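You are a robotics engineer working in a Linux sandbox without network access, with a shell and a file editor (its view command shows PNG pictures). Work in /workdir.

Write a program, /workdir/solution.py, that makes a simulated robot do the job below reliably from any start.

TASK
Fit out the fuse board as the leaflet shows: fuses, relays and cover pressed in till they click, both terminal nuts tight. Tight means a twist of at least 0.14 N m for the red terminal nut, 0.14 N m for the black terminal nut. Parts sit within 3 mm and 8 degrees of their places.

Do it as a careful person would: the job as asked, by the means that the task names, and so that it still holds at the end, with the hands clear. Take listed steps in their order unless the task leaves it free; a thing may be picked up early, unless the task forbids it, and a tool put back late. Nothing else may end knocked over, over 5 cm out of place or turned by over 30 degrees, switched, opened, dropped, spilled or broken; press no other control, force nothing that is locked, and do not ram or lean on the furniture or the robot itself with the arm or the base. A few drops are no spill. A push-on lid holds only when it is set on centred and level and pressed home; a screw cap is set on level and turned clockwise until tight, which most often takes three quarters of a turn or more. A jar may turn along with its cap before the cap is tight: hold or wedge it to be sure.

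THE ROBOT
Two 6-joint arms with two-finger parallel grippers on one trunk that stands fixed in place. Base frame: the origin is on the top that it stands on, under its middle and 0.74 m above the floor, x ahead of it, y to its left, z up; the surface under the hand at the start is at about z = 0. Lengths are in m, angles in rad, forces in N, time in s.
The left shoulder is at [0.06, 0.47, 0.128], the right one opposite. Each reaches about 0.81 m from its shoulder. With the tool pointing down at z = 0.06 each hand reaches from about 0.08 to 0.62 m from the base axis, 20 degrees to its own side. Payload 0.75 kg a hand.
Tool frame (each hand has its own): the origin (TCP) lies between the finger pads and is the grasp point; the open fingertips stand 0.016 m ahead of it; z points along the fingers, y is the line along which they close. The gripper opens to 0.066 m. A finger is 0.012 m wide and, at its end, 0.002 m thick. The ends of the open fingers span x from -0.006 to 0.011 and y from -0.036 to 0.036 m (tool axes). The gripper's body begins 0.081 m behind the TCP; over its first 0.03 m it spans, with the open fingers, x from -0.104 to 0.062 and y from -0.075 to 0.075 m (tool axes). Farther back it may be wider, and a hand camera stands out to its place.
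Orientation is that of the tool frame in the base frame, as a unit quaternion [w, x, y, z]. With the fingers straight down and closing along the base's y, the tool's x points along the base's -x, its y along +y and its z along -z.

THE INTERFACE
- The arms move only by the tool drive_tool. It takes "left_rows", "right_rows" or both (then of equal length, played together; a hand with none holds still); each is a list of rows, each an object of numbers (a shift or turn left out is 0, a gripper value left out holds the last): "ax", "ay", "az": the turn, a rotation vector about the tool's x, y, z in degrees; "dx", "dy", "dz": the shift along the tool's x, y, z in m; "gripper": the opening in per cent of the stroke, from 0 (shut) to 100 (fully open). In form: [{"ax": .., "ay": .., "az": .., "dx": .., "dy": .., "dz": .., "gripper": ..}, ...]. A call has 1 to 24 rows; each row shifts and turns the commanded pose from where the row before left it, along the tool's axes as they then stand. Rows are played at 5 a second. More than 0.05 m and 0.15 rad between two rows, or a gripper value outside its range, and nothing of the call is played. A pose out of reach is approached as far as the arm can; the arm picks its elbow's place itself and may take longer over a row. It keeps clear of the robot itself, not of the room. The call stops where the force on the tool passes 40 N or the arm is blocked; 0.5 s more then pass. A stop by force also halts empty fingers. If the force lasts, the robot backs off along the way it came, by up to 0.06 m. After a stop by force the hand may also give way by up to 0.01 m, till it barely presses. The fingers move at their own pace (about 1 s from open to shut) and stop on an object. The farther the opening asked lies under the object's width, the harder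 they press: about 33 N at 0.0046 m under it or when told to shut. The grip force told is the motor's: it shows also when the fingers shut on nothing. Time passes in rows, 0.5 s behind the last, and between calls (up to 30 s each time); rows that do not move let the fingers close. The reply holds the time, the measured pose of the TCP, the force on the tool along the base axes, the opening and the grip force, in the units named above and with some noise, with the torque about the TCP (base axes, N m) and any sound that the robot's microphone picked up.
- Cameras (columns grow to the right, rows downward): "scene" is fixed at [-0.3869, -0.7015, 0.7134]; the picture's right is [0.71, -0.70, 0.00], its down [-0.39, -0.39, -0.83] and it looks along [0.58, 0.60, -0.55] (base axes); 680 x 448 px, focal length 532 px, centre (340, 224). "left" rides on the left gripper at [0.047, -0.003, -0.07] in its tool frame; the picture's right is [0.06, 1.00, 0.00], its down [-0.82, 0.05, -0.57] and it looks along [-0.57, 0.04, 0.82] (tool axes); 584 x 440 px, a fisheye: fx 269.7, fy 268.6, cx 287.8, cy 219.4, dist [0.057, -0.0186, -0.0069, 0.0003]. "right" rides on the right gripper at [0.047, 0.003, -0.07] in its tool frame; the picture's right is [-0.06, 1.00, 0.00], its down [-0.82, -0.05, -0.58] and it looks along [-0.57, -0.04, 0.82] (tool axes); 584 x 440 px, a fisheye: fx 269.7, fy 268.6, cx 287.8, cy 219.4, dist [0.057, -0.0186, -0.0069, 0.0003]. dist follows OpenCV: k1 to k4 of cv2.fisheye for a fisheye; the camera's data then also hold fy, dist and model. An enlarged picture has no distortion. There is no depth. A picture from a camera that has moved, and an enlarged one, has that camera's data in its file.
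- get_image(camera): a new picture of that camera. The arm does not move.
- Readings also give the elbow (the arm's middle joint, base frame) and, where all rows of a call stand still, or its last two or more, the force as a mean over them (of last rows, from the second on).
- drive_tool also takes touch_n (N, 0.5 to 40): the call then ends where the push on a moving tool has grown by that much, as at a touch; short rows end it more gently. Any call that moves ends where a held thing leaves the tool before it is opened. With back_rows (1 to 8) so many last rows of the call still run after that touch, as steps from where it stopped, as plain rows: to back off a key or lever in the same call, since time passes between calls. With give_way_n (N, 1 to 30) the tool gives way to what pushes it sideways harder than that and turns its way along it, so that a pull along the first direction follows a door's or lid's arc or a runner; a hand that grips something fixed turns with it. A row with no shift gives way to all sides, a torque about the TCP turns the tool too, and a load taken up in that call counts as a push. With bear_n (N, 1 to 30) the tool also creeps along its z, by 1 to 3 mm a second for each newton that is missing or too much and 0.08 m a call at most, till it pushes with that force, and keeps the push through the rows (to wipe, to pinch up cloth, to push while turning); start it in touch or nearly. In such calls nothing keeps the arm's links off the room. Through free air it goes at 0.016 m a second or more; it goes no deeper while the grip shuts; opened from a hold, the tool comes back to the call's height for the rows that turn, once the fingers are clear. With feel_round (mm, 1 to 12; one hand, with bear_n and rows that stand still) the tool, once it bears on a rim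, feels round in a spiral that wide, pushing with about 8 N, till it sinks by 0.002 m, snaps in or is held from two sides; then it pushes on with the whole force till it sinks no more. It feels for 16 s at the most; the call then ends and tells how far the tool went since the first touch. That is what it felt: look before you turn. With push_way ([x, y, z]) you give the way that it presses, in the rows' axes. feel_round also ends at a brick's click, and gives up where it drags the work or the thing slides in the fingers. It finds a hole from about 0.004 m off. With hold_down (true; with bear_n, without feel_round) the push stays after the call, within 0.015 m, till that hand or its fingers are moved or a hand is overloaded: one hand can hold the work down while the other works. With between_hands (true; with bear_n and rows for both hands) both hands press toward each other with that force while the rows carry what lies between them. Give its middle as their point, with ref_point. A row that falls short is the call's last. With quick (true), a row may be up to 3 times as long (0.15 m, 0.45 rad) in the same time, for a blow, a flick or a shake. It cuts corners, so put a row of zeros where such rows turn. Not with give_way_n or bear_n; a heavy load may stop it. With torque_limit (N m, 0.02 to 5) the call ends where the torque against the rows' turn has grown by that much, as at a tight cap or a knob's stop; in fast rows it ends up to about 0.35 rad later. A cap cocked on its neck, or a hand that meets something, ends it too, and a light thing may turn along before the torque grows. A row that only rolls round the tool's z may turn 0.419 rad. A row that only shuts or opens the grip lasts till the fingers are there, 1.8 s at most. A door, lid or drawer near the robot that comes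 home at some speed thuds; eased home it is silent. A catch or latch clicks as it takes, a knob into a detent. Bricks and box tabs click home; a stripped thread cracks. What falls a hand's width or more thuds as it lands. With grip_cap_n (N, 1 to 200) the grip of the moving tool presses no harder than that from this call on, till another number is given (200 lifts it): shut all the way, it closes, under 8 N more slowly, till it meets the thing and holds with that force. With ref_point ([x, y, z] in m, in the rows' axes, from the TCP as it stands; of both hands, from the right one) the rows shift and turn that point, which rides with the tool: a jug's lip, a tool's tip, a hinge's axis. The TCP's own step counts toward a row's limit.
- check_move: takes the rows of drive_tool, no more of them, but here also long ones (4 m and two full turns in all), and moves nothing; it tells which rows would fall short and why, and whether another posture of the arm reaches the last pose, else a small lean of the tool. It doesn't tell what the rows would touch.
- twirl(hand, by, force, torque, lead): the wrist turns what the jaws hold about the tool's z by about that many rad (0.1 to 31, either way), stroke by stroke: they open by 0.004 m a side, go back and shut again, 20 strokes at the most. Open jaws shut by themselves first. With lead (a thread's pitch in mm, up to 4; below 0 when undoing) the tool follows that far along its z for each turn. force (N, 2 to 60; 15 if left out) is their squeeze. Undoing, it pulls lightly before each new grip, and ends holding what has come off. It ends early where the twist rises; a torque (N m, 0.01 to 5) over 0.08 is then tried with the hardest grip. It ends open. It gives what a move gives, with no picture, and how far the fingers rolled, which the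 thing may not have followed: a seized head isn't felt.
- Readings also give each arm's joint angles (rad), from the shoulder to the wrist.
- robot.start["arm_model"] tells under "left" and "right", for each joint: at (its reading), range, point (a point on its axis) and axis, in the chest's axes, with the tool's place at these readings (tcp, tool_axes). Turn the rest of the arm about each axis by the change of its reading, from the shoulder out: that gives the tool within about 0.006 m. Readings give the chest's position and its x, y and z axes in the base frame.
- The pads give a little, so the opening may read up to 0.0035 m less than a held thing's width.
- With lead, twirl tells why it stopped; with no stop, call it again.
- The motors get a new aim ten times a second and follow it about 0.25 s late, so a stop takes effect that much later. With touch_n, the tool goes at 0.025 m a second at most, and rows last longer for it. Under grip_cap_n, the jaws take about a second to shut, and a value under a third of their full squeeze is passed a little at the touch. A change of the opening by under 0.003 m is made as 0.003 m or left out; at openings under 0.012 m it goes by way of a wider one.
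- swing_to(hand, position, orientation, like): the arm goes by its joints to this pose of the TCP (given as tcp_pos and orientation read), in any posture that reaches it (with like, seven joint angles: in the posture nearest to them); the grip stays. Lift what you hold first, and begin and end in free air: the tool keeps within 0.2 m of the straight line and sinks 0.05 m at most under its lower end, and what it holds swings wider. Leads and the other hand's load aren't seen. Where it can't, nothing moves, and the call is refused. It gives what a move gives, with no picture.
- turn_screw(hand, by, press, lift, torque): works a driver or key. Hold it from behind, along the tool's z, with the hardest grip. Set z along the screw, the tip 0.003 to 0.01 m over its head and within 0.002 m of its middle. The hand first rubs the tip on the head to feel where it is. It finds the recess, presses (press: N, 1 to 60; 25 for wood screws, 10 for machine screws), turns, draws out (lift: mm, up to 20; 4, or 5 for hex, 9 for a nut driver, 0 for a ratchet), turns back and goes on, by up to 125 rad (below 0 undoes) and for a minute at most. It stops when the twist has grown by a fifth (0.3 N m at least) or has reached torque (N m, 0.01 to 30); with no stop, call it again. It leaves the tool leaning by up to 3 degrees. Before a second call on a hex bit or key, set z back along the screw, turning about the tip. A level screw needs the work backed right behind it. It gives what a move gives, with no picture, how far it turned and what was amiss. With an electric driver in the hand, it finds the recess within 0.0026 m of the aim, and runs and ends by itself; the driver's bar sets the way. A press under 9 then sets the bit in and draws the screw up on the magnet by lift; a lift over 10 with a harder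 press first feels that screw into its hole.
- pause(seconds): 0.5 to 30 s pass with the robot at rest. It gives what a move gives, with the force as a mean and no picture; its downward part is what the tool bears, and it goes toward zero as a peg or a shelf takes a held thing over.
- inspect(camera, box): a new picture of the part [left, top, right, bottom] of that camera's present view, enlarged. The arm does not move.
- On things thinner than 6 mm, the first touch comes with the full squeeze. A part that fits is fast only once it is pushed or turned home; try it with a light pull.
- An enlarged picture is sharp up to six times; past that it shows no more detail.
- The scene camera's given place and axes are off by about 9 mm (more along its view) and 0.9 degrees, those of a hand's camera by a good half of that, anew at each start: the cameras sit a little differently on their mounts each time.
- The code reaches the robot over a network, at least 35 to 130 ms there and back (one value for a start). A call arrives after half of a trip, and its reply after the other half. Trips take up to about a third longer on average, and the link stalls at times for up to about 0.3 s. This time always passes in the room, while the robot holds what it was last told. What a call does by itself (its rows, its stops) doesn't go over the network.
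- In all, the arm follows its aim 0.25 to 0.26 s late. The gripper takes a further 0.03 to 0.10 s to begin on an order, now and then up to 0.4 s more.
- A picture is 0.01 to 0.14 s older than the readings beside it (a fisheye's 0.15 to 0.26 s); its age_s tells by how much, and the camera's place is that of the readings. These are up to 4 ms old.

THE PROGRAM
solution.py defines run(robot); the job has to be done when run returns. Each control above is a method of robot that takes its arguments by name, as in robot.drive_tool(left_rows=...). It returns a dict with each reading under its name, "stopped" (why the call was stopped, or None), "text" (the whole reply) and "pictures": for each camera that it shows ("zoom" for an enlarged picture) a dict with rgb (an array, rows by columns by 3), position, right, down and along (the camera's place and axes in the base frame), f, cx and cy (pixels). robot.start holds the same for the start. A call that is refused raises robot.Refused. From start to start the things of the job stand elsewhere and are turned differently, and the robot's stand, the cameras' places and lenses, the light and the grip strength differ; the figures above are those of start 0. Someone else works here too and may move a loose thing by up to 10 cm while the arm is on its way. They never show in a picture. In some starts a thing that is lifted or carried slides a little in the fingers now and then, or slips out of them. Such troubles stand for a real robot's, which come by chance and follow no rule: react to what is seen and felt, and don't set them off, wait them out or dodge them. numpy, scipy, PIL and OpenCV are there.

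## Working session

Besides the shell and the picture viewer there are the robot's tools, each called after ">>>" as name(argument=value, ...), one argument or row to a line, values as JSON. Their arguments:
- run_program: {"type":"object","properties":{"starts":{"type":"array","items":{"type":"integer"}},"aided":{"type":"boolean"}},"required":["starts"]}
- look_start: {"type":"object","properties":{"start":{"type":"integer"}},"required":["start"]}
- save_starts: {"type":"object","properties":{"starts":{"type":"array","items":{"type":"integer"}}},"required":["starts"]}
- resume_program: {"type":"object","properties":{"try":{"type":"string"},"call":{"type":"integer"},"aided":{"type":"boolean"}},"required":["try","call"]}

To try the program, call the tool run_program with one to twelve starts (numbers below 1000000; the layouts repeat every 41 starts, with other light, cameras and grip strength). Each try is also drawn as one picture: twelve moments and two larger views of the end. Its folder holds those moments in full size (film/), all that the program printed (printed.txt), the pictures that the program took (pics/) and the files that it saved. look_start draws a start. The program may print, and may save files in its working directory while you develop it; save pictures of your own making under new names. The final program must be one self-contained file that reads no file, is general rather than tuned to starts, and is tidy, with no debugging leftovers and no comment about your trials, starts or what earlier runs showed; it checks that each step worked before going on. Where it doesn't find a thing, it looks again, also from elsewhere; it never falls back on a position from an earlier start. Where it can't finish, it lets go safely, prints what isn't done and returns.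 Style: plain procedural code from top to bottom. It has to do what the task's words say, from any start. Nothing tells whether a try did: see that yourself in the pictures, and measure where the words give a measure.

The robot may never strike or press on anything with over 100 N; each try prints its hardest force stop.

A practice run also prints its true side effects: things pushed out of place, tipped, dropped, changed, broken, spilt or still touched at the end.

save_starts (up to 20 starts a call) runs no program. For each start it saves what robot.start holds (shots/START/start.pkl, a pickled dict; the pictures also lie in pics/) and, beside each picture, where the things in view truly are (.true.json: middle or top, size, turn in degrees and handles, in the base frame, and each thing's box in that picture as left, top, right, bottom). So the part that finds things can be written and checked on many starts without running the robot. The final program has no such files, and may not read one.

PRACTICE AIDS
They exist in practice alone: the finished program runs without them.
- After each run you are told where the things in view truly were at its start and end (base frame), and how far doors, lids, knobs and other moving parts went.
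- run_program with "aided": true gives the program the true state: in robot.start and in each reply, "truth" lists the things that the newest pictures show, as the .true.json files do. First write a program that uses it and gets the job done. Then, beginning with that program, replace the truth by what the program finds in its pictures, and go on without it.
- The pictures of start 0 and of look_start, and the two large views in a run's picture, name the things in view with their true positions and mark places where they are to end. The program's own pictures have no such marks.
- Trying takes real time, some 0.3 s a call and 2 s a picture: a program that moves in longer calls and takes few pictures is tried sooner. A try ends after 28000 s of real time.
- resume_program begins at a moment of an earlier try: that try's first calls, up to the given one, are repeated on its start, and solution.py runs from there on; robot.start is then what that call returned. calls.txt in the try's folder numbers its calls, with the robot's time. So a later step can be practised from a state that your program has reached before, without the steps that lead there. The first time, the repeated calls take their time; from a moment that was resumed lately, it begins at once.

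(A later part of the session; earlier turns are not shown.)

>>> run_program(
  starts=[3,4,10,13],
)

```text
start 3: the program ran to its end; ended at 1314 s after 612 calls; force stops 1, the hardest at 43 N; side effects: none; picture: runs/030_start3/film.png
truly, at the start (base frame, m): blue fuse middle [0.134, 0.153, 0.005], turned -48.0 degrees; red fuse middle [0.467, 0.369, 0.005], turned -85.0 degrees; orange fuse middle [0.477, 0.187, 0.005], turned 149.0 degrees; green fuse middle [0.254, 0.377, 0.005], turned -71.0 degrees; yellow fuse middle [0.486, 0.256, 0.005], turned -20.0 degrees; green fuse middle [0.252, 0.023, 0.005], turned -177.0 degrees; yellow fuse middle [0.492, 0.482, 0.005], turned -23.0 degrees; orange fuse middle [0.24, 0.276, 0.005], turned 77.0 degrees; black relay middle [0.355, 0.566, 0.018], turned 106.0 degrees; cream relay middle [0.17, 0.368, 0.018], turned -6.0 degrees; red terminal nut middle [0.446, -0.086, 0.008], turned 75.0 degrees; black terminal nut middle [0.205, 0.143, 0.008], turned 133.0 degrees; fuse cover middle [0.103, -0.266, 0.033], turned 149.0 degrees
truly, at the end (base frame, m): blue fuse middle [0.384, 0.207, 0.044], turned -91.0 degrees; red fuse middle [0.384, 0.173, 0.043], turned 90.0 degrees; orange fuse middle [0.384, 0.14, 0.043], turned -90.0 degrees; green fuse middle [0.336, 0.173, 0.043], turned -90.0 degrees; yellow fuse middle [0.336, 0.207, 0.044], turned -89.0 degrees; green fuse middle [0.384, 0.107, 0.043], turned -90.0 degrees; yellow fuse middle [0.336, 0.14, 0.043], turned -92.0 degrees; orange fuse middle [0.336, 0.107, 0.043], turned -90.0 degrees; black relay middle [0.386, 0.061, 0.045], turned 90.0 degrees; cream relay middle [0.334, 0.06, 0.045], turned 89.0 degrees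; red terminal nut middle [0.396, -0.01, 0.038], turned 78.0 degrees; black terminal nut middle [0.324, -0.01, 0.038], turned 76.0 degrees; fuse cover middle [0.36, 0.128, 0.053], turned 90.0 degrees
0.02 -0.11]
    board [ 0.03 -0.02  0.2 ]
    lined 408@826 [-0.13  0.05 -0.06 -0.04 -0.05 18.86] 9 
    crept 409@829 [-0.36  0.16  0.35  0.05 -0.66  4.46] 9 
    felt 410@840 [-1.56  2.03  0.14  0.08 -0.15 -0.9 ] 10 stopped in row 2 (left hand): it sank and bears again, or is
CK 412 
PART 10 black terminal nut 412@843
  exam 416@850 (array([206.9 , 146.59,   9.22]), 'zaxis', array([0., 0., 1.]), 'sure', 0.2)
  pick 416@850 left cost 2.6 [-46.59 173.88   0.    -0.    -0.    10.3 ] 0.036
    inhand 423@859 0.9 [-0.    0.    0.   -0.09  0.06 -0.08]
    refit [-0.    0.   -0.   -0.32 -0.2  -0.03] w 0.0237
    inhand 425@862 1.0 [-0.    0.    0.   -0.01  0.01 -0.08]
    inhand 427@864 1.0 [-0.    0.    0.    0.    0.04 -0.04]
    board [ 0. -0.  0.]
    lined 431@869 [-0.03  0.11  0.02  0.22 -1.11 17.47] 10 
    crept 432@871 [-0.09 -0.12 -0.13 -0.1  -0.42  5.7 ] 10 
    twist 498@1052 True
CK 500 
PART 11 red terminal nut 500@1055
  exam 506@1069 (array([450.51, -79.43,   9.18]), 'zaxis', array([0., 0., 1.]), 'sure', 0.2)
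  pick 506@1069 right cost 2.8 [  0.   180.01   0.    -0.     0.    10.3 ] 0.036
    inhand 513@1079 1.0 [ 0.    0.   -0.    0.48 -0.21 -0.06]
    refit [-1.44  1.37 -0.66 -1.98 -2.65 -0.61] w 0.0237
    inhand 515@1081 1.0 [ 0.   -0.    0.    0.02  0.02  0.02]
    inhand 517@1082 1.0 [ 0.    0.   -0.   -0.01 -0.03 -0.05]
    board [0. 0. 0.]
    lined 520@1086 [ 0.08  0.02  0.26  0.36 -0.45 15.4 ] 10 
    crept 521@1088 [ 0.43 -0.33 -0.05  1.58  1.52 12.28] 10 
    felt 522@1094 [ 1.9  -1.25  0.37 -1.1  -1.93  5.07] 10 stopped in row 2 (right hand): it sank and bears again, or i
    twist 585@1262 True
CK 587 
PART 12 clear cover 587@1265
  exam 591@1271 (array([ 110.64, -265.01,   55.26]), 'zaxis', array([ 0., -0.,  1.]), 'sure', 1.0)
  pick 591@1271 right cost 4.8 [169.16  -0.    61.57  -9.7    0.     9.22] 0.026
    inhand 598@1281 0.88 [-0.01  0.01  0.07 -0.   -0.01 -0.32]
    refit [-0.46  0.85  0.1   1.8  -0.29  2.49] w 0.0134
    inhand 600@1286 0.8 [ 0.15  0.32 -0.26 -0.02  0.13 -0.1 ]
    inhand 602@1287 0.79 [ 0.21  0.4  -0.08  0.04  0.18 -0.13]
    board [0. 0. 0.]
    lined 606@1293 [ 0.02  0.09 -0.22 -0.63 -0.12  9.03] 10 
    crept 607@1294 [-0.2  -0.39 -0.09 -0.14 -0.23  5.77] 10 
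    felt 608@1304 [-0.34 -2.39  0.53 -0.6   0.96 -0.76] 11 stopped in row 2 (right hand): it sank and bears again, or i
The fuse board is fitted out.
END t 1313.7 calls 612 pics 129 {'thud': 0, 'pop': 0, 'crack': 0, 'left the tool': 0, 'snap': 11}

start 4: the program ran to its end; ended at 39 s after 10 calls; force stops 0; side effects: none; picture: runs/030_start4/film.png
truly, at the start (base frame, m): blue fuse middle [0.402, 0.166, 0.005], turned 46.0 degrees; red fuse middle [0.44, 0.002, 0.005], turned -16.0 degrees; orange fuse middle [0.08, 0.12, 0.005], turned 80.0 degrees; green fuse middle [0.466, 0.291, 0.005], turned -87.0 degrees; yellow fuse middle [0.156, 0.249, 0.005], turned -71.0 degrees; green fuse middle [0.354, 0.372, 0.005], turned 118.0 degrees; yellow fuse middle [0.19, -0.004, 0.005], turned 138.0 degrees; orange fuse middle [0.147, -0.137, 0.005], turned -141.0 degrees; black relay middle [0.423, 0.23, 0.018], turned 19.0 degrees; cream relay middle [0.2, 0.337, 0.018], turned 70.0 degrees; red terminal nut middle [0.198, -0.075, 0.008], turned -107.0 degrees; black terminal nut middle [0.112, -0.304, 0.008], turned -49.0 degrees; fuse cover middle [0.259, -0.36, 0.033], turned 102.0 degrees; leaflet middle [0.591, 0.019, 0.133], turned -91.0 degrees
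truly, at the end (base frame, m): blue fuse middle [0.402, 0.166, 0.005], turned 46.0 degrees; red fuse middle [0.44, 0.002, 0.005], turned -16.0 degrees; orange fuse middle [0.08, 0.12, 0.005], turned 80.0 degrees; green fuse middle [0.466, 0.291, 0.005], turned -87.0 degrees; yellow fuse middle [0.156, 0.249, 0.005], turned -71.0 degrees; green fuse middle [0.354, 0.372, 0.005], turned 118.0 degrees; yellow fuse middle [0.19, -0.004, 0.005], turned 138.0 degrees; orange fuse middle [0.147, -0.137, 0.005], turned -141.0 degrees; black relay middle [0.423, 0.23, 0.018], turned 19.0 degrees; cream relay middle [0.2, 0.337, 0.018], turned 70.0 degrees; red terminal nut middle [0.198, -0.075, 0.008], turned -107.0 degrees; black terminal nut middle [0.112, -0.304, 0.008], turned -49.0 degrees; fuse cover middle [0.259, -0.36, 0.033], turned 102.0 degrees; leaflet middle [0.591, 0.019, 0.133], turned -91.0 degrees
Setback with the first look round: the left arm finds no free way.
  RECOVER 9@26
Setback with the first look round: the left arm finds no free way.
  RECOVER 9@26
Setback with the first look round: the left arm finds no free way.
  RECOVER 9@26
Setback with the left arm's way back: the left arm finds no free way.
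  RECOVER 9@26
Setback with the left arm's way back: the left arm finds no free way.
  RECOVER 9@26
Setback with the left arm's way back: the left arm finds no free way.
  RECOVER 9@26
Not done: the blue fuse, the red fuse, the orange fuse, the green fuse, the yellow fuse, the green fuse, the yellow fuse, the orange fuse, the cream relay, the black relay, the black terminal nut, the red terminal nut, the clear cover.
END t 39.0 calls 10 pics 3 {'thud': 0, 'pop': 0, 'crack': 0, 'left the tool': 0, 'snap': 0}

start 10: the program ran to its end; ended at 1563 s after 804 calls; force stops 0; side effects: none; picture: runs/030_start10/film.png
truly, at the start (base frame, m): blue fuse middle [0.195, 0.349, 0.005], turned 109.0 degrees; red fuse middle [0.518, 0.3, 0.005], turned 29.0 degrees; orange fuse middle [0.451, -0.049, 0.005], turned -9.0 degrees; green fuse middle [0.488, 0.098, 0.005], turned -45.0 degrees; yellow fuse middle [0.44, 0.283, 0.005], turned 68.0 degrees; green fuse middle [0.207, 0.202, 0.005], turned -54.0 degrees; yellow fuse middle [0.079, 0.157, 0.005], turned -153.0 degrees; orange fuse middle [0.41, 0.179, 0.005], turned 22.0 degrees; black relay middle [0.233, 0.429, 0.018], turned -123.0 degrees; cream relay middle [0.274, 0.088, 0.018], turned 76.0 degrees; red terminal nut middle [0.12, -0.144, 0.008], turned 20.0 degrees; black terminal nut middle [0.188, -0.22, 0.008], turned 177.0 degrees; fuse cover middle [0.391, -0.29, 0.033], turned -126.0 degrees; leaflet middle [0.652, 0.002, 0.133], turned -88.0 degrees
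truly, at the end (base frame, m): blue fuse middle [0.384, 0.107, 0.044], turned -91.0 degrees; red fuse middle [0.384, 0.073, 0.043], turned -90.0 degrees; orange fuse middle [0.384, 0.04, 0.044], turned 88.0 degrees; green fuse middle [0.384, 0.006, 0.043], turned -90.0 degrees; yellow fuse middle [0.336, 0.04, 0.043], turned -90.0 degrees; green fuse middle [0.336, 0.073, 0.044], turned -91.0 degrees; yellow fuse middle [0.336, 0.106, 0.043], turned -91.0 degrees; orange fuse middle [0.336, 0.008, 0.044], turned -90.0 degrees; black relay middle [0.386, -0.04, 0.044], turned -92.0 degrees; cream relay middle [0.334, -0.04, 0.044], turned -89.0 degrees; red terminal nut middle [0.396, -0.11, 0.038], turned -3.0 degrees; black terminal nut middle [0.324, -0.11, 0.038], turned 178.0 degrees; fuse cover middle [0.36, 0.028, 0.053], turned 90.0 degrees
]
    lined 582@1068 [ 0.34 -0.17 -0.02  0.16  0.03 18.27] 9 
    crept 583@1070 [-0.23  0.54  0.24 -0.41 -1.1   4.68] 9 
    felt 585@1088 [-0.36  1.91 -2.89 -1.81 -1.03  0.01] 9 stopped in row 2 (left hand): the force on the tool changed 
    pressed 588@1092 [-0.07  1.5  -2.71 -1.85 -1.17 -1.37] 10 
CK 590 
PART 10 black terminal nut 590@1095
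  exam 595@1107 (array([ 185.57, -220.04,    9.05]), 'zaxis', array([0., 0., 1.]), 'sure', 0.2)
  pick 595@1107 right cost 2.4 [ 90.01 155.9   -0.    -0.     0.    10.3 ] 0.036
    inhand 604@1118 1.0 [ 0.    0.   -0.    0.54 -1.11 -0.17]
    refit [ 0.77  0.34 -0.05  0.5   1.69 -0.8 ] w 0.0231
    inhand 606@1121 1.0 [ 0.    0.   -0.    0.07 -0.11 -0.14]
    inhand 608@1123 1.0 [ 0.    0.   -0.    0.01 -0.12 -0.15]
    board [-0. -0.  0.]
    lined 609@1124 [-0.16  0.17  0.05 -0.21 -0.84 16.08] 10 
    crept 610@1126 [-0.08  0.09 -0.02 -0.82 -0.88  5.15] 10 
    twist 679@1301 True
CK 681 
PART 11 red terminal nut 681@1304
  exam 685@1309 (array([ 117.98, -143.53,    9.62]), 'zaxis', array([0., 0., 1.]), 'sure', 0.2)
  pick 685@1309 right cost 2.5 [-127.29  127.29    0.     -0.     -0.     10.3 ] 0.036
    inhand 694@1320 0.95 [-0.    0.   -0.    0.02  0.99 -0.33]
    refit [-0.    0.    0.    1.2  -0.97 -0.04] w 0.0235
    inhand 696@1323 1.0 [-0.    0.   -0.    0.04  0.21 -0.31]
    inhand 698@1324 1.0 [-0.    0.   -0.    0.04  0.21 -0.25]
    board [-0. -0.  0.]
    lined 700@1327 [-0.13 -0.01  0.23  0.6   0.28 15.73] 10 
    crept 701@1328 [ 0.53 -0.03 -0.17 -0.13  1.02 11.13] 10 
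    felt 702@1331 [ 0.52 -0.04 -0.2  -0.38  0.1   5.51] 10 stopped in row 2 (right hand): it sank and bears again, or i
    twist 774@1517 True
CK 776 
PART 12 clear cover 776@1520
  exam 780@1526 (array([ 389.66, -288.95,   54.6 ]), 'zaxis', array([-0., -0.,  1.]), 'sure', 1.0)
  pick 780@1526 right cost 3.2 [  -0.   -170.01   -0.      6.74    0.     12.32] 0.026
    inhand 788@1537 0.86 [ 0.15  0.04 -0.15 -0.51 -0.02  0.16]
    refit [-0.09 -0.43 -0.09 -1.05 -0.94  0.28] w 0.0134
    inhand 791@1544 0.75 [-0.62  0.07  0.01 -0.46 -0.17  0.98]
    inhand 793@1546 0.69 [ 0.04 -0.01  0.06  0.26  0.08 -0.05]
    board [0. 0. 0.]
    lined 795@1548 [ 0.02 -0.16 -0.25  0.14 -0.24  8.68] 10 
    crept 796@1550 [-0.13  0.18 -0.21 -0.54 -1.52  0.85] 10 
    pressed 800@1554 [ 0.13  0.41 -0.1  -0.51 -1.85 -0.36] 11 
The fuse board is fitted out.
END t 1562.9 calls 804 pics 153 {'thud': 0, 'pop': 0, 'crack': 0, 'left the tool': 0, 'snap': 11}

start 13: the program ran to its end; ended at 1700 s after 864 calls; force stops 0; side effects: none; picture: runs/030_start13/film.png
truly, at the start (base frame, m): blue fuse middle [0.558, 0.205, 0.005], turned -59.0 degrees; red fuse middle [0.581, 0.14, 0.005], turned 110.0 degrees; orange fuse middle [0.205, 0.356, 0.005], turned 15.0 degrees; green fuse middle [0.129, 0.027, 0.005], turned -55.0 degrees; yellow fuse middle [0.227, 0.121, 0.005], turned 109.0 degrees; green fuse middle [0.492, -0.063, 0.005], turned -23.0 degrees; yellow fuse middle [0.226, 0.183, 0.005], turned -177.0 degrees; orange fuse middle [0.232, 0.023, 0.005], turned 81.0 degrees; black relay middle [0.493, 0.18, 0.018], turned -5.0 degrees; cream relay middle [0.381, 0.382, 0.018], turned -62.0 degrees; red terminal nut middle [0.313, -0.334, 0.008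], turned 176.0 degrees; black terminal nut middle [0.479, -0.176, 0.008], turned -109.0 degrees; fuse cover middle [0.133, -0.186, 0.033], turned 155.0 degrees; leaflet middle [0.636, -0.165, 0.133], turned -89.0 degrees
truly, at the end (base frame, m): blue fuse middle [0.384, 0.055, 0.043], turned -90.0 degrees; red fuse middle [0.384, 0.022, 0.043], turned -91.0 degrees; orange fuse middle [0.336, -0.044, 0.043], turned -91.0 degrees; green fuse middle [0.336, 0.023, 0.043], turned 91.0 degrees; yellow fuse middle [0.336, -0.011, 0.044], turned -90.0 degrees; green fuse middle [0.384, -0.043, 0.043], turned 90.0 degrees; yellow fuse middle [0.336, 0.056, 0.043], turned -91.0 degrees; orange fuse middle [0.384, -0.011, 0.043], turned -90.0 degrees; black relay middle [0.386, -0.091, 0.045], turned -90.0 degrees; cream relay middle [0.334, -0.09, 0.045], turned 89.0 degrees; red terminal nut middle [0.396, -0.16, 0.038], turned 179.0 degrees; black terminal nut middle [0.324, -0.16, 0.038], turned -108.0 degrees; fuse cover middle [0.36, -0.022, 0.053], turned 90.0 degrees
.]
    board [ 0.41 -0.72  2.28]
    lined 661@1220 [-0.06  0.28 -0.09 -0.82  0.06 15.89] 9 
    crept 662@1222 [-0.27  0.27 -0.27 -1.76  0.8   3.77] 9 
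    felt 664@1240 [-1.63  2.79  0.98 -3.22  0.87  0.38] 9 stopped in row 2 (left hand): the force on the tool changed 
    pressed 667@1244 [-1.72  2.69  0.92 -3.08  0.95 -1.94] 10 
CK 669 
PART 10 black terminal nut 669@1246
  exam 675@1260 (array([ 482.28, -172.44,    9.59]), 'zaxis', array([0., 0., 1.]), 'sure', 0.2)
  pick 675@1260 right cost 2.2 [  0.   180.01   0.    -0.     0.    10.3 ] 0.036
    inhand 682@1269 0.95 [-0.03 -0.43  0.01  0.46 -0.11  0.32]
    refit [-0.3   1.29 -0.17 -1.67 -0.53 -0.86] w 0.0238
    inhand 684@1272 1.0 [-0.   -0.   -0.   -0.07 -0.09  0.03]
    inhand 686@1273 1.0 [-0.   -0.   -0.   -0.03  0.04  0.09]
    board [0. 0. 0.]
    lined 687@1274 [ 0.03 -0.14 -0.09  0.1   0.19 15.77] 10 
    crept 688@1276 [ 0.14 -0.04  0.23  0.05  1.38 10.9 ] 10 
    felt 689@1282 [ 0.36 -0.39  0.19 -0.81  0.57  5.12] 10 stopped in row 2 (right hand): it sank and bears again, or i
    twist 754@1457 True
CK 756 
PART 11 red terminal nut 756@1460
  exam 760@1467 (array([ 315.23, -333.26,    9.37]), 'zaxis', array([0., 0., 1.]), 'sure', 0.2)
  pick 760@1467 right cost 2.3 [  0.   180.01   0.    -0.     0.    10.3 ] 0.036
    inhand 767@1477 1.0 [-0.   -0.   -0.    0.05  0.03  0.1 ]
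    refit [ 0.8   0.38  0.3   0.26  2.14 -0.34] w 0.0234
    inhand 769@1480 1.0 [-0. -0. -0. -0. -0. -0.]
    inhand 771@1481 1.0 [-0.    0.    0.   -0.02 -0.   -0.01]
    board [0. 0. 0.]
    lined 775@1486 [ 0.16 -0.36  0.28  0.96  0.69 16.75] 10 
    crept 776@1487 [ 0.03  0.09  0.01 -1.24  0.74  6.26] 10 
    twist 835@1657 True
CK 837 
PART 12 clear cover 837@1660
  exam 841@1665 (array([ 134.26, -186.03,   54.65]), 'zaxis', array([-0.,  0.,  1.]), 'sure', 1.0)
  pick 841@1665 right cost 2.6 [  0.   180.01   0.     4.5    0.    12.3 ] 0.026
    inhand 848@1677 0.9 [ 0.21  0.09 -0.    1.7  -0.24  0.69]
    refit [ 0.1  -0.45 -0.21 -1.27  0.84 -0.37] w 0.0135
    inhand 850@1681 0.76 [-0.    0.07  0.02 -0.43  0.09 -0.22]
    inhand 852@1682 0.73 [-0.06 -0.05 -0.35  0.12 -0.19  0.06]
    board [0. 0. 0.]
    lined 855@1686 [ 0.08 -0.04 -0.08  0.51 -0.1   8.52] 10 
    crept 856@1688 [ 0.09 -0.2  -0.13  0.64  1.28  0.91] 10 
    pressed 860@1692 [-0.39 -0.85 -0.17  0.76  1.47 -0.4 ] 11 
The fuse board is fitted out.
END t 1700.1 calls 864 pics 156 {'thud': 0, 'pop': 0, 'crack': 0, 'left the tool': 0, 'snap': 11}
```

```bash
cd /workdir; ls; ls runs | tail -20; wc -l src/*; cat runs/030_start4/printed.txt | tail -30; cat runs/030_start4/calls.txt | tail -20
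```

```text
dev
pics
runs
shots
solution.py
src
start0
view
016_start2
017_start2
018_start2
019_start2
020_start2
021_start2
022_start2
023_start2
023_start3
024_start3
025_start2
026_start2
027_start3
028_start3
029_start3
029_start5
030_start10
030_start13
030_start3
030_start4
  269 src/p1_arms.py
  238 src/p2_edges.py
   72 src/p3_things.py
  133 src/p4_space.py
  202 src/p5_survey.py
  308 src/p6_parts.py
  127 src/p7_plan.py
  251 src/p8_hands.py
   69 src/p9_job.py
 1669 total
Setback with the first look round: the left arm finds no free way.
  RECOVER 9@26
Setback with the first look round: the left arm finds no free way.
  RECOVER 9@26
Setback with the first look round: the left arm finds no free way.
  RECOVER 9@26
Setback with the left arm's way back: the left arm finds no free way.
  RECOVER 9@26
Setback with the left arm's way back: the left arm finds no free way.
  RECOVER 9@26
Setback with the left arm's way back: the left arm finds no free way.
  RECOVER 9@26
Not done: the blue fuse, the red fuse, the orange fuse, the green fuse, the yellow fuse, the green fuse, the yellow fuse, the orange fuse, the cream relay, the black relay, the black terminal nut, the red terminal nut, the clear cover.
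END t 39.0 calls 10 pics 3 {'thud': 0, 'pop': 0, 'crack': 0, 'left the tool': 0, 'snap': 0}
1 3.8 s drive_tool
2 6.4 s drive_tool
3 6.5 s get_image
4 13.4 s drive_tool
5 15.7 s drive_tool
6 15.8 s get_image
7 22.5 s drive_tool
8 26.4 s drive_tool
9 26.4 s get_image
10 39.0 s drive_tool
```

```bash
cd /workdir; cat src/p1*.py src/p4*.py
```

```text
"""Fits out the fuse board: fuses, relays, terminal nuts and cover, in the leaflet's order.

The arms' readings are calibrated against the board, which is fixed. Each part is found with the
hand cameras, gripped so that it can be turned upright, measured in the fingers and put in.
Poses are 4 x 4 matrices in the base frame; lengths are in metres unless a name says otherwise.
"""
from types import SimpleNamespace as Record

import cv2
import numpy as np
from scipy.spatial.transform import Rotation

MM = 0.001
DEG = np.pi / 180
X, Y, Z = 0, 1, 2


class Setback(Exception):
    """A step did not work; it can be tried again after a new look."""


# ---------------------------------------------------------------- poses

def spin(axis, angle):
    angle = np.asarray(angle, float)
    pose = np.tile(np.eye(4), angle.shape + (1, 1))
    i, j = (axis + 1) % 3, (axis + 2) % 3
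    pose[..., i, i] = pose[..., j, j] = np.cos(angle)
    pose[..., j, i], pose[..., i, j] = np.sin(angle), -np.sin(angle)
    return pose


def shift(x=0.0, y=0.0, z=0.0):
    pose = np.tile(np.eye(4), np.broadcast(x, y, z).shape + (1, 1))
    pose[..., 0, 3], pose[..., 1, 3], pose[..., 2, 3] = x, y, z
    return pose


def on_table(x, y, yaw):
    return shift(x, y) @ spin(Z, yaw)


def from_twist(twist):
    """The pose of a rotation vector followed by a translation."""
    twist = np.asarray(twist, float)
    pose = shift(twist[..., 3], twist[..., 4], twist[..., 5])
    pose[..., :3, :3] = Rotation.from_rotvec(twist[..., :3]).as_matrix()
    return pose


def to_twist(pose):
    return np.concatenate([Rotation.from_matrix(pose[..., :3, :3]).as_rotvec(), pose[..., :3, 3]], -1)


def inverse(pose):
    return np.linalg.inv(pose)


def carry(pose, points):
    return points @ np.swapaxes(pose[..., :3, :3], -1, -2) + pose[..., None, :3, 3]


def length(vectors):
    return np.linalg.norm(vectors, axis=-1)


def unit(vectors):
    return vectors / np.maximum(length(vectors), 1e-12)[..., None]


def apart(first, second):
    """Distance and angle between two poses."""
    twist = to_twist(inverse(first) @ second)
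    return length(twist[..., 3:]), length(twist[..., :3])


def grid(*axes):
    return [values.ravel() for values in np.meshgrid(*axes, indexing="ij")]


# ---------------------------------------------------------------- kinematics

UPPER_ARM, ELBOW_SET, FOREARM, HAND = 0.30594, 0.1974, 0.3, 0.2
JOINT_LOW = np.array([-2.6, -1.6, 0.14, -2.9, 0.3, -2.95])
JOINT_HIGH = np.array([2.6, 1.12, 2.9, 2.9, 2.12, 2.95])
STIFFNESS = np.array([70.0, 290.0, 230.0, 65.0, 105.0, 30.0])
FRICTION = np.array([2.2, 6.5, 6.3, 2.0, 1.8, 1.0]) * 1e-3
STROKE = 0.066

# An arm's errors: joint offsets, sag under gravity, the camera's mount and the arm's foot.
OFFSETS, SAG, MOUNT, FOOT = slice(0, 6), slice(6, 10), slice(10, 16), slice(16, 22)
ERROR_SPREAD = np.r_[[0.035] * 6, 0.002, 0.003, 0.01, 0.01, [0.008] * 3, 0.004, 0.004, 0.006,
                     [0.003] * 3, 0.003, 0.003, 0.001]
NO_ERRORS = np.zeros(22)


def droop(joints, errors):
    """How far each joint truly is from its reading."""
    _, shoulder, elbow, roll, pitch, _ = np.moveaxis(joints, -1, 0)
    slope = shoulder + elbow
    hand = np.cos(pitch) * np.sin(slope) + np.sin(pitch) * np.cos(roll) * np.cos(slope)
    on_elbow = 3.2 * np.sin(slope) + 0.5 * hand
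    loads = [6.0 * np.sin(shoulder + ELBOW_SET) + on_elbow - 4.0, on_elbow - 3.0,
             -0.5 * np.sin(slope) * np.sin(pitch) * np.sin(roll),
             0.5 * (np.cos(slope) * np.sin(pitch) + np.sin(slope) * np.cos(pitch) * np.cos(roll))]
    result = np.zeros_like(joints) + errors[OFFSETS]
    result[..., 1:5] += np.stack(loads, -1) * errors[SAG]
    return result


def link_poses(arm, joints, errors=None):
    """Upper arm, forearm and tool at these joint readings."""
    errors = arm.errors if errors is None else errors
    angles = np.moveaxis(joints + droop(joints, errors), -1, 0)
    upper = arm.shoulder @ from_twist(errors[FOOT]) @ spin(Z, angles[0]) @ spin(Y, angles[1] + ELBOW_SET)
    fore = upper @ shift(z=UPPER_ARM) @ spin(Y, angles[2] - ELBOW_SET)
    tool = fore @ shift(z=FOREARM) @ spin(Z, angles[3]) @ spin(Y, angles[4]) @ spin(Z, angles[5]) @ shift(z=HAND)
    return upper, fore, tool


def tool_pose(arm, joints=None, errors=None):
    return link_poses(arm, arm.joints if joints is None else joints, errors)[2]


def solve_joints(arm, tool, errors=None):
    """The joint readings that bring the tool to a pose; NaN where it is out of reach."""
    errors = arm.errors if errors is None else errors
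    wrist = inverse(arm.shoulder @ from_twist(errors[FOOT])) @ tool @ shift(z=-HAND)
    x, y, z = np.moveaxis(wrist[..., :3, 3], -1, 0)
    span, lean, waist = length(wrist[..., :3, 3]), np.arctan2(np.hypot(x, y), z), np.arctan2(y, x)
    with np.errstate(invalid="ignore"):
        upper = lean - np.arccos((UPPER_ARM ** 2 + span ** 2 - FOREARM ** 2) / (2 * UPPER_ARM * span))
        fore = lean + np.arccos((FOREARM ** 2 + span ** 2 - UPPER_ARM ** 2) / (2 * FOREARM * span))
    rest = spin(Y, -fore) @ spin(Z, -waist) @ wrist
    angles = np.stack([waist, upper - ELBOW_SET, fore - upper + ELBOW_SET,
                       np.arctan2(rest[..., 1, 2], rest[..., 0, 2]), np.arccos(np.clip(rest[..., 2, 2], -1, 1)),
                       np.arctan2(rest[..., 2, 1], -rest[..., 2, 0])], -1)
    return angles - droop(angles - errors[OFFSETS], errors)


def joint_room(joints):
    """The distance from the nearest joint limit; negative where there is no solution."""
    return np.nan_to_num(np.minimum(joints - JOINT_LOW, JOINT_HIGH - joints).min(-1), nan=-1.0)


def push_lead(arm, joints, force):
    """How far the soft joints must be led for the tool to push with this force."""
    moved = tool_pose(arm, joints + 1e-5 * np.eye(6))[:, :3, 3] - tool_pose(arm, joints)[:3, 3]
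    return moved @ force / 1e-5 / STIFFNESS


# ---------------------------------------------------------------- motion

def camera_frame(picture):
    pose = shift(*picture["position"])
    axes = np.array([picture["right"], picture["down"], picture["along"]]).T
    pose[:3, :3] = Rotation.from_matrix(axes).as_matrix()
    return pose


def take_readings(arm, reply):
    w, x, y, z = reply[arm.name + "_orientation"]
    tool = shift(*reply[arm.name + "_tcp_pos"])
    tool[:3, :3] = Rotation.from_quat([x, y, z, w]).as_matrix()
    arm.joints = solve_joints(arm, tool, NO_ERRORS)
    arm.width = reply[arm.name + "_grip_width"]
    arm.twist = reply[arm.name + "_wrist_torque"][2]
    arm.stopped = reply["stopped"]
    arm.sounds.append(str(reply.get("heard", "")))


def make_arm(robot, name, side, sounds):
    arm = Record(robot=robot, name=name, side=side, shoulder=shift(0.06, 0.47 * side, 0.128),
                 rest=np.array([-0.12 * side, -0.75, 1.75, 0, 1.5, 0]), errors=NO_ERRORS.copy(),
                 held=None, in_hand=None, plan=None, sounds=sounds)
    take_readings(arm, robot.start)
    arm.aim = arm.joints
    arm.mount = inverse(tool_pose(arm)) @ camera_frame(robot.start["pictures"][name])
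    return arm


def rows_through(arm, aims, pace):
    """Rows that take the commanded pose from the arm's aim through these joint values."""
    rows = []
    for start, end in zip([arm.aim, *aims], aims):
        count = 1
        while True:
            poses = tool_pose(arm, np.linspace(start, end, count + 1), NO_ERRORS)
            steps = to_twist(inverse(poses[:-1]) @ poses[1:])
            excess = max(length(steps[:, 3:]).max() / (0.047 * pace), length(steps[:, :3]).max() / 0.145,
                         np.abs(end - start).max() / count / 0.16)
            if excess <= 1:
                break
            count = max(count + 1, int(count * excess))
        for step in steps:
            rows.append(dict(zip(("ax", "ay", "az", "dx", "dy", "dz"), map(float, np.r_[step[:3] / DEG, step[3:]]))))
    return rows


def drive(arm, aims, opening=None, pace=1.0, **options):
    """Command a list of joint values. Tells whether the arm got through without a stop."""
    rows = rows_through(arm, aims, pace)
    if opening is not None:
        rows[0]["gripper"] = float(np.clip(100 * opening / STROKE, 0, 100))
    for first in range(0, len(rows), 24):
        take_readings(arm, arm.robot.drive_tool(**{arm.name + "_rows": rows[first:first + 24]}, **options))
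        if arm.stopped:
            arm.aim = arm.joints
            return False
    arm.aim = aims[-1]
    return True


def led_aims(arm, path):
    """The commands that take the joints along a path against their friction."""
    pull, aims = np.zeros(6), []
    for joints, step in zip(path, np.diff([arm.joints, *path], axis=0)):
        pull = np.clip(pull + step / 0.0015, -1, 1)
        load = 6.0 * np.sin(joints[1] + ELBOW_SET) + 3.2 * np.sin(joints[1] + joints[2])
        aims.append(joints + pull * (FRICTION + 0.001 * abs(load) * np.eye(6)[1]))
    return aims


def follow(arm, path, opening=None, pace=1.0, in_air=True):
    """Run along joint readings and come to rest at the last, with the friction's lead taken off.

    The commanded pose drifts, so in free air the readings tell where it has got to.
    """
    aims = led_aims(arm, path)
    last_step = aims[-1] - (aims[-2] if len(aims) > 1 else arm.aim)
    if np.abs(last_step).max() > 0.06:
        aims.insert(-1, aims[-1] - last_step * 0.03 / np.abs(last_step).max())
    if not drive(arm, aims + [aims[-1], path[-1]], opening, pace):
        raise Setback(f"the {arm.name} arm was stopped: {arm.stopped}")
    if in_air:
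        arm.aim = arm.joints + np.clip(0.2 * (path[-1] - arm.joints), -FRICTION / 2, FRICTION / 2)


def straight(arm, goal, step=0.012):
    """Joint readings along the straight way of the tool to a pose."""
    start = tool_pose(arm)
    twist = to_twist(inverse(start) @ goal)
    count = int(max(length(twist[3:]) / step, length(twist[:3]) / 0.1)) + 1
    path = solve_joints(arm, start @ from_twist(np.arange(1, count + 1)[:, None] / count * twist))
    if joint_room(path).min() < -0.07:
        raise Setback(f"the {arm.name} arm cannot reach there")
    return path


def glide(arm, goal, opening=None, tolerance=None):
    """Move the tool straight through free air and, if asked, correct its place to within a tolerance."""
    for _ in range(4):
        follow(arm, straight(arm, goal), opening)
        tool = tool_pose(arm)
        if tolerance is None or length((goal - tool)[:3, 3] * [1, 1, 0.6]) < tolerance:
            return
        if apart(tool, goal)[1] < 0.6 * DEG:
            goal = shift(*(goal - tool)[:3, 3]) @ tool


def creep(arm, goal):
    """Move the tool slowly and straight where it may be in touch with something."""
    follow(arm, straight(arm, goal, step=0.003), in_air=False)


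def set_fingers(arm, opening, squeeze=200):
    reply = arm.robot.drive_tool(**{arm.name + "_rows": [{"gripper": float(100 * opening / STROKE)}]},
                                 grip_cap_n=squeeze)
    take_readings(arm, reply)


# ---------------------------------------------------------------- room to move

def spheres(x, y, z, radius):
    return np.stack(grid(x, y, z, [radius]), -1) * MM


HAND_BODY = np.vstack([
    spheres([-13, 13], np.linspace(-65, 65, 9), [-93], 15), spheres([-84, -62, -40], [-8, 8], [-110], 24),
    spheres([-70], [0], [-140], 30), spheres([50], [-6, 6], [-84], 17), spheres([0], [0], [-135, -165, -200], 45)])
HAND_CORNERS = np.array([[-0.084, 0, -0.11], [-0.07, 0, -0.14], [0, 0.065, -0.093], [0, -0.065, -0.093]])
FOREARM_BODY = spheres([0], [0], np.linspace(0, 260, 7), 42)


def finger_spheres(width):
    tips = finger_points(width, np.array([0, 3, 6, 10, 14, 19, 24, 30]) * MM, np.linspace(0, 1, 5))
    roots = finger_points(width, np.arange(38, 80, 9) * MM, np.linspace(0, 1, 5))
    return np.vstack([np.c_[points, np.full(len(points), radius)]
                      for group, radius in ((tips, 0), (roots, 5 * MM)) for points in group])


def obstacle(pose, solid, rounding=0.0):
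    middle = pose @ shift(*solid.mean(0))
    half = (solid[1] - solid[0]) / 2
    return Record(inward=inverse(middle), half=half, rounding=rounding, middle=middle[:3, 3],
                  reach=np.abs(middle[:3, :3]) @ half + rounding + 0.04)


def obstacles_for(job, arm, ignore=None, planning=False):
    """All that an arm must keep clear of. Plans reckon with the other arm at rest."""
    other = job.arms[1] if arm is job.arms[0] else job.arms[0]
    upper, fore, tool = link_poses(other, other.rest if planning else other.joints)
    found = [obstacle(upper, box(0, 0, 0, 0, 0, 306), 0.06), obstacle(fore, box(0, 0, 0, 0, 0, 300), 0.06),
             obstacle(tool, box(-20, 0, 80, 70, -200, 0), 0.03),
             obstacle(np.eye(4), box(0, 0, 0, 0, 0, 900), 0.028), obstacle(np.eye(4), box(0, 0, 22, 22, 0, 60), 0.028),
             obstacle(arm.shoulder, box(-40, 0, 120, 90, -128, -110), 0.015),
             obstacle(arm.shoulder, box(0, 0, 25, 25, -128, 0), 0.05)]
    found += [obstacle(pose, solid) for pose, solids in job.fixtures.values() for solid in solids]
    return found + [obstacle(part.pose, solid) for part in job.parts
                    if part.pose is not None and part is not ignore and part is not arm.held
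                    for solid in part.kind.solids]


def gaps(centres, radii, obstacles, floor=0.0):
    """The least distance of each set of spheres from the table and the obstacles, up to 4 cm."""
    points, sizes = centres.reshape(-1, 3), np.broadcast_to(radii, centres.shape[:-1]).ravel()
    gap = np.minimum(points[:, 2] - sizes - floor, 0.04)
    low, high = points.min(0) - sizes.max(), points.max(0) + sizes.max()
    x, y, z = np.ascontiguousarray(points.T)
    for thing in obstacles:
        if (thing.middle + thing.reach < low).any() or (thing.middle - thing.reach > high).any():
            continue
        near = np.flatnonzero(z - sizes < thing.middle[2] + thing.reach[2])
        near = near[(np.abs(x[near] - thing.middle[0]) < thing.reach[0] + sizes[near])
                    & (np.abs(y[near] - thing.middle[1]) < thing.reach[1] + sizes[near])]
        beyond = np.abs(carry(thing.inward, points[near])) - thing.half
        distance = length(np.maximum(beyond, 0)) + np.minimum(beyond.max(1), 0)
        gap[near] = np.minimum(gap[near], distance - thing.rounding - sizes[near])
    return gap.reshape(centres.shape[:-1]).min(-1)


def clearance(arm, joints, width, obstacles, load=None, fingers=True):
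    """The room around the arm at each set of joint readings; load: points of a held part, in the tool frame."""
    result = np.full(len(joints), -1.0)
    usable = joint_room(joints) > -0.1
    if usable.any():
        _, fore, tool = link_poses(arm, joints[usable])
        hand = np.vstack([HAND_BODY] + [finger_spheres(width)] * fingers + ([] if load is None else [np.c_[load, 0 * load[:, 0]]]))
        centres = np.concatenate([carry(tool, hand[:, :3]), carry(fore, FOREARM_BODY[:, :3])], 1)
        corners = carry(inverse(fore) @ tool, HAND_CORNERS)
        folded = (length(corners - np.clip(corners, [0, 0, 0], [0, 0, 0.26])) < 0.06).any(1)
        result[usable] = np.where(folded, -1.0, gaps(centres, np.r_[hand[:, 3], FOREARM_BODY[:, 3]], obstacles))
    return result


def load_of(arm):
    return None if arm.held is None else carry(arm.in_hand, arm.held.kind.skin)


def effort(start, goal):
    return (np.abs(goal - start) * [2, 2, 2, 1, 1, 0.6]).sum(-1)


def route_is_free(arm, route, obstacles, margin):
    """Whether a route keeps a margin from everything, but for its ends, where the margin grows."""
    joints = np.vstack([np.linspace(start, end, int(effort(start, end) / 0.09) + 2) for start, end in zip(route, route[1:])])
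    room = clearance(arm, joints, arm.width, obstacles, load_of(arm))
    needed = np.minimum(room[0] + margin * effort(joints[0], joints), room[-1] + margin * effort(joints[-1], joints))
    return (room >= np.minimum(needed - 0.002, margin)).all() and (room[1:-1] > -1).all()


def ways_out(arm, joints):
    """Postures above and behind a posture."""
    tool, ways = tool_pose(arm, joints), np.array([0.03, 0.07, 0.14])
    raised = solve_joints(arm, np.concatenate([shift(z=ways) @ tool, tool @ shift(z=-ways)]))
    lifted = joints - np.outer([0.02, 0.15, 0.35, 0.6], np.eye(6)[1])
    return [way for way in [*raised, *lifted] if joint_room(way) > -0.05]


def travel(job, arm, goal, opening=None):
    """Go to a set of joint readings, lifting the arm over whatever is in the way."""
    obstacles = obstacles_for(job, arm)
    for margin in (0.025, 0.008):
        exits, entries = ([way for way in ways_out(arm, end) if route_is_free(arm, [end, way], obstacles, margin)]
                          for end in (arm.joints, goal))
        routes = sorted(([first, last] for first in exits for last in entries),
                        key=lambda route: effort(np.array([arm.joints, *route]), np.array([*route, goal])).sum())
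        for index in job.random.integers(len(routes), size=120) if routes else ():
            first, last = routes[index]
            middle = first + job.random.uniform(0.2, 0.8) * (last - first) + job.random.normal([0, -0.3, 0, 0, 0, 0], 0.35)
            routes.append([first, np.clip(middle, JOINT_LOW, JOINT_HIGH), last])
        for route in [[], *routes]:
            if route_is_free(arm, [arm.joints, *route, goal], obstacles, margin):
                return follow(arm, [*route, goal], opening)
    raise Setback(f"the {arm.name} arm finds no free way")


def use(job, arm):
    """Get the other arm out of this one's way."""
    other = job.arms[1] if arm is job.arms[0] else job.arms[0]
    if effort(other.joints, other.rest) > 0.4:
        travel(job, other, other.rest)


def viewpoints(arm, target, distance, slants):
    """Joint readings from which the camera sees a point just above the fingertips, and the camera's places."""
    bearing, slant, roll = grid(np.arange(12) * 30 * DEG, np.array(slants) * DEG, np.arange(18) * 20 * DEG)
    camera = (shift(*target) @ spin(Z, bearing) @ spin(Y, slant) @ shift(z=distance)
              @ spin(X, np.pi) @ spin(Z, roll) @ spin(X, -17 * DEG))
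    joints = solve_joints(arm, camera @ inverse(arm.mount @ from_twist(arm.errors[MOUNT])))
    reachable = joint_room(joints) > 0.05
    return joints[reachable], camera[reachable, :3, 3]
```

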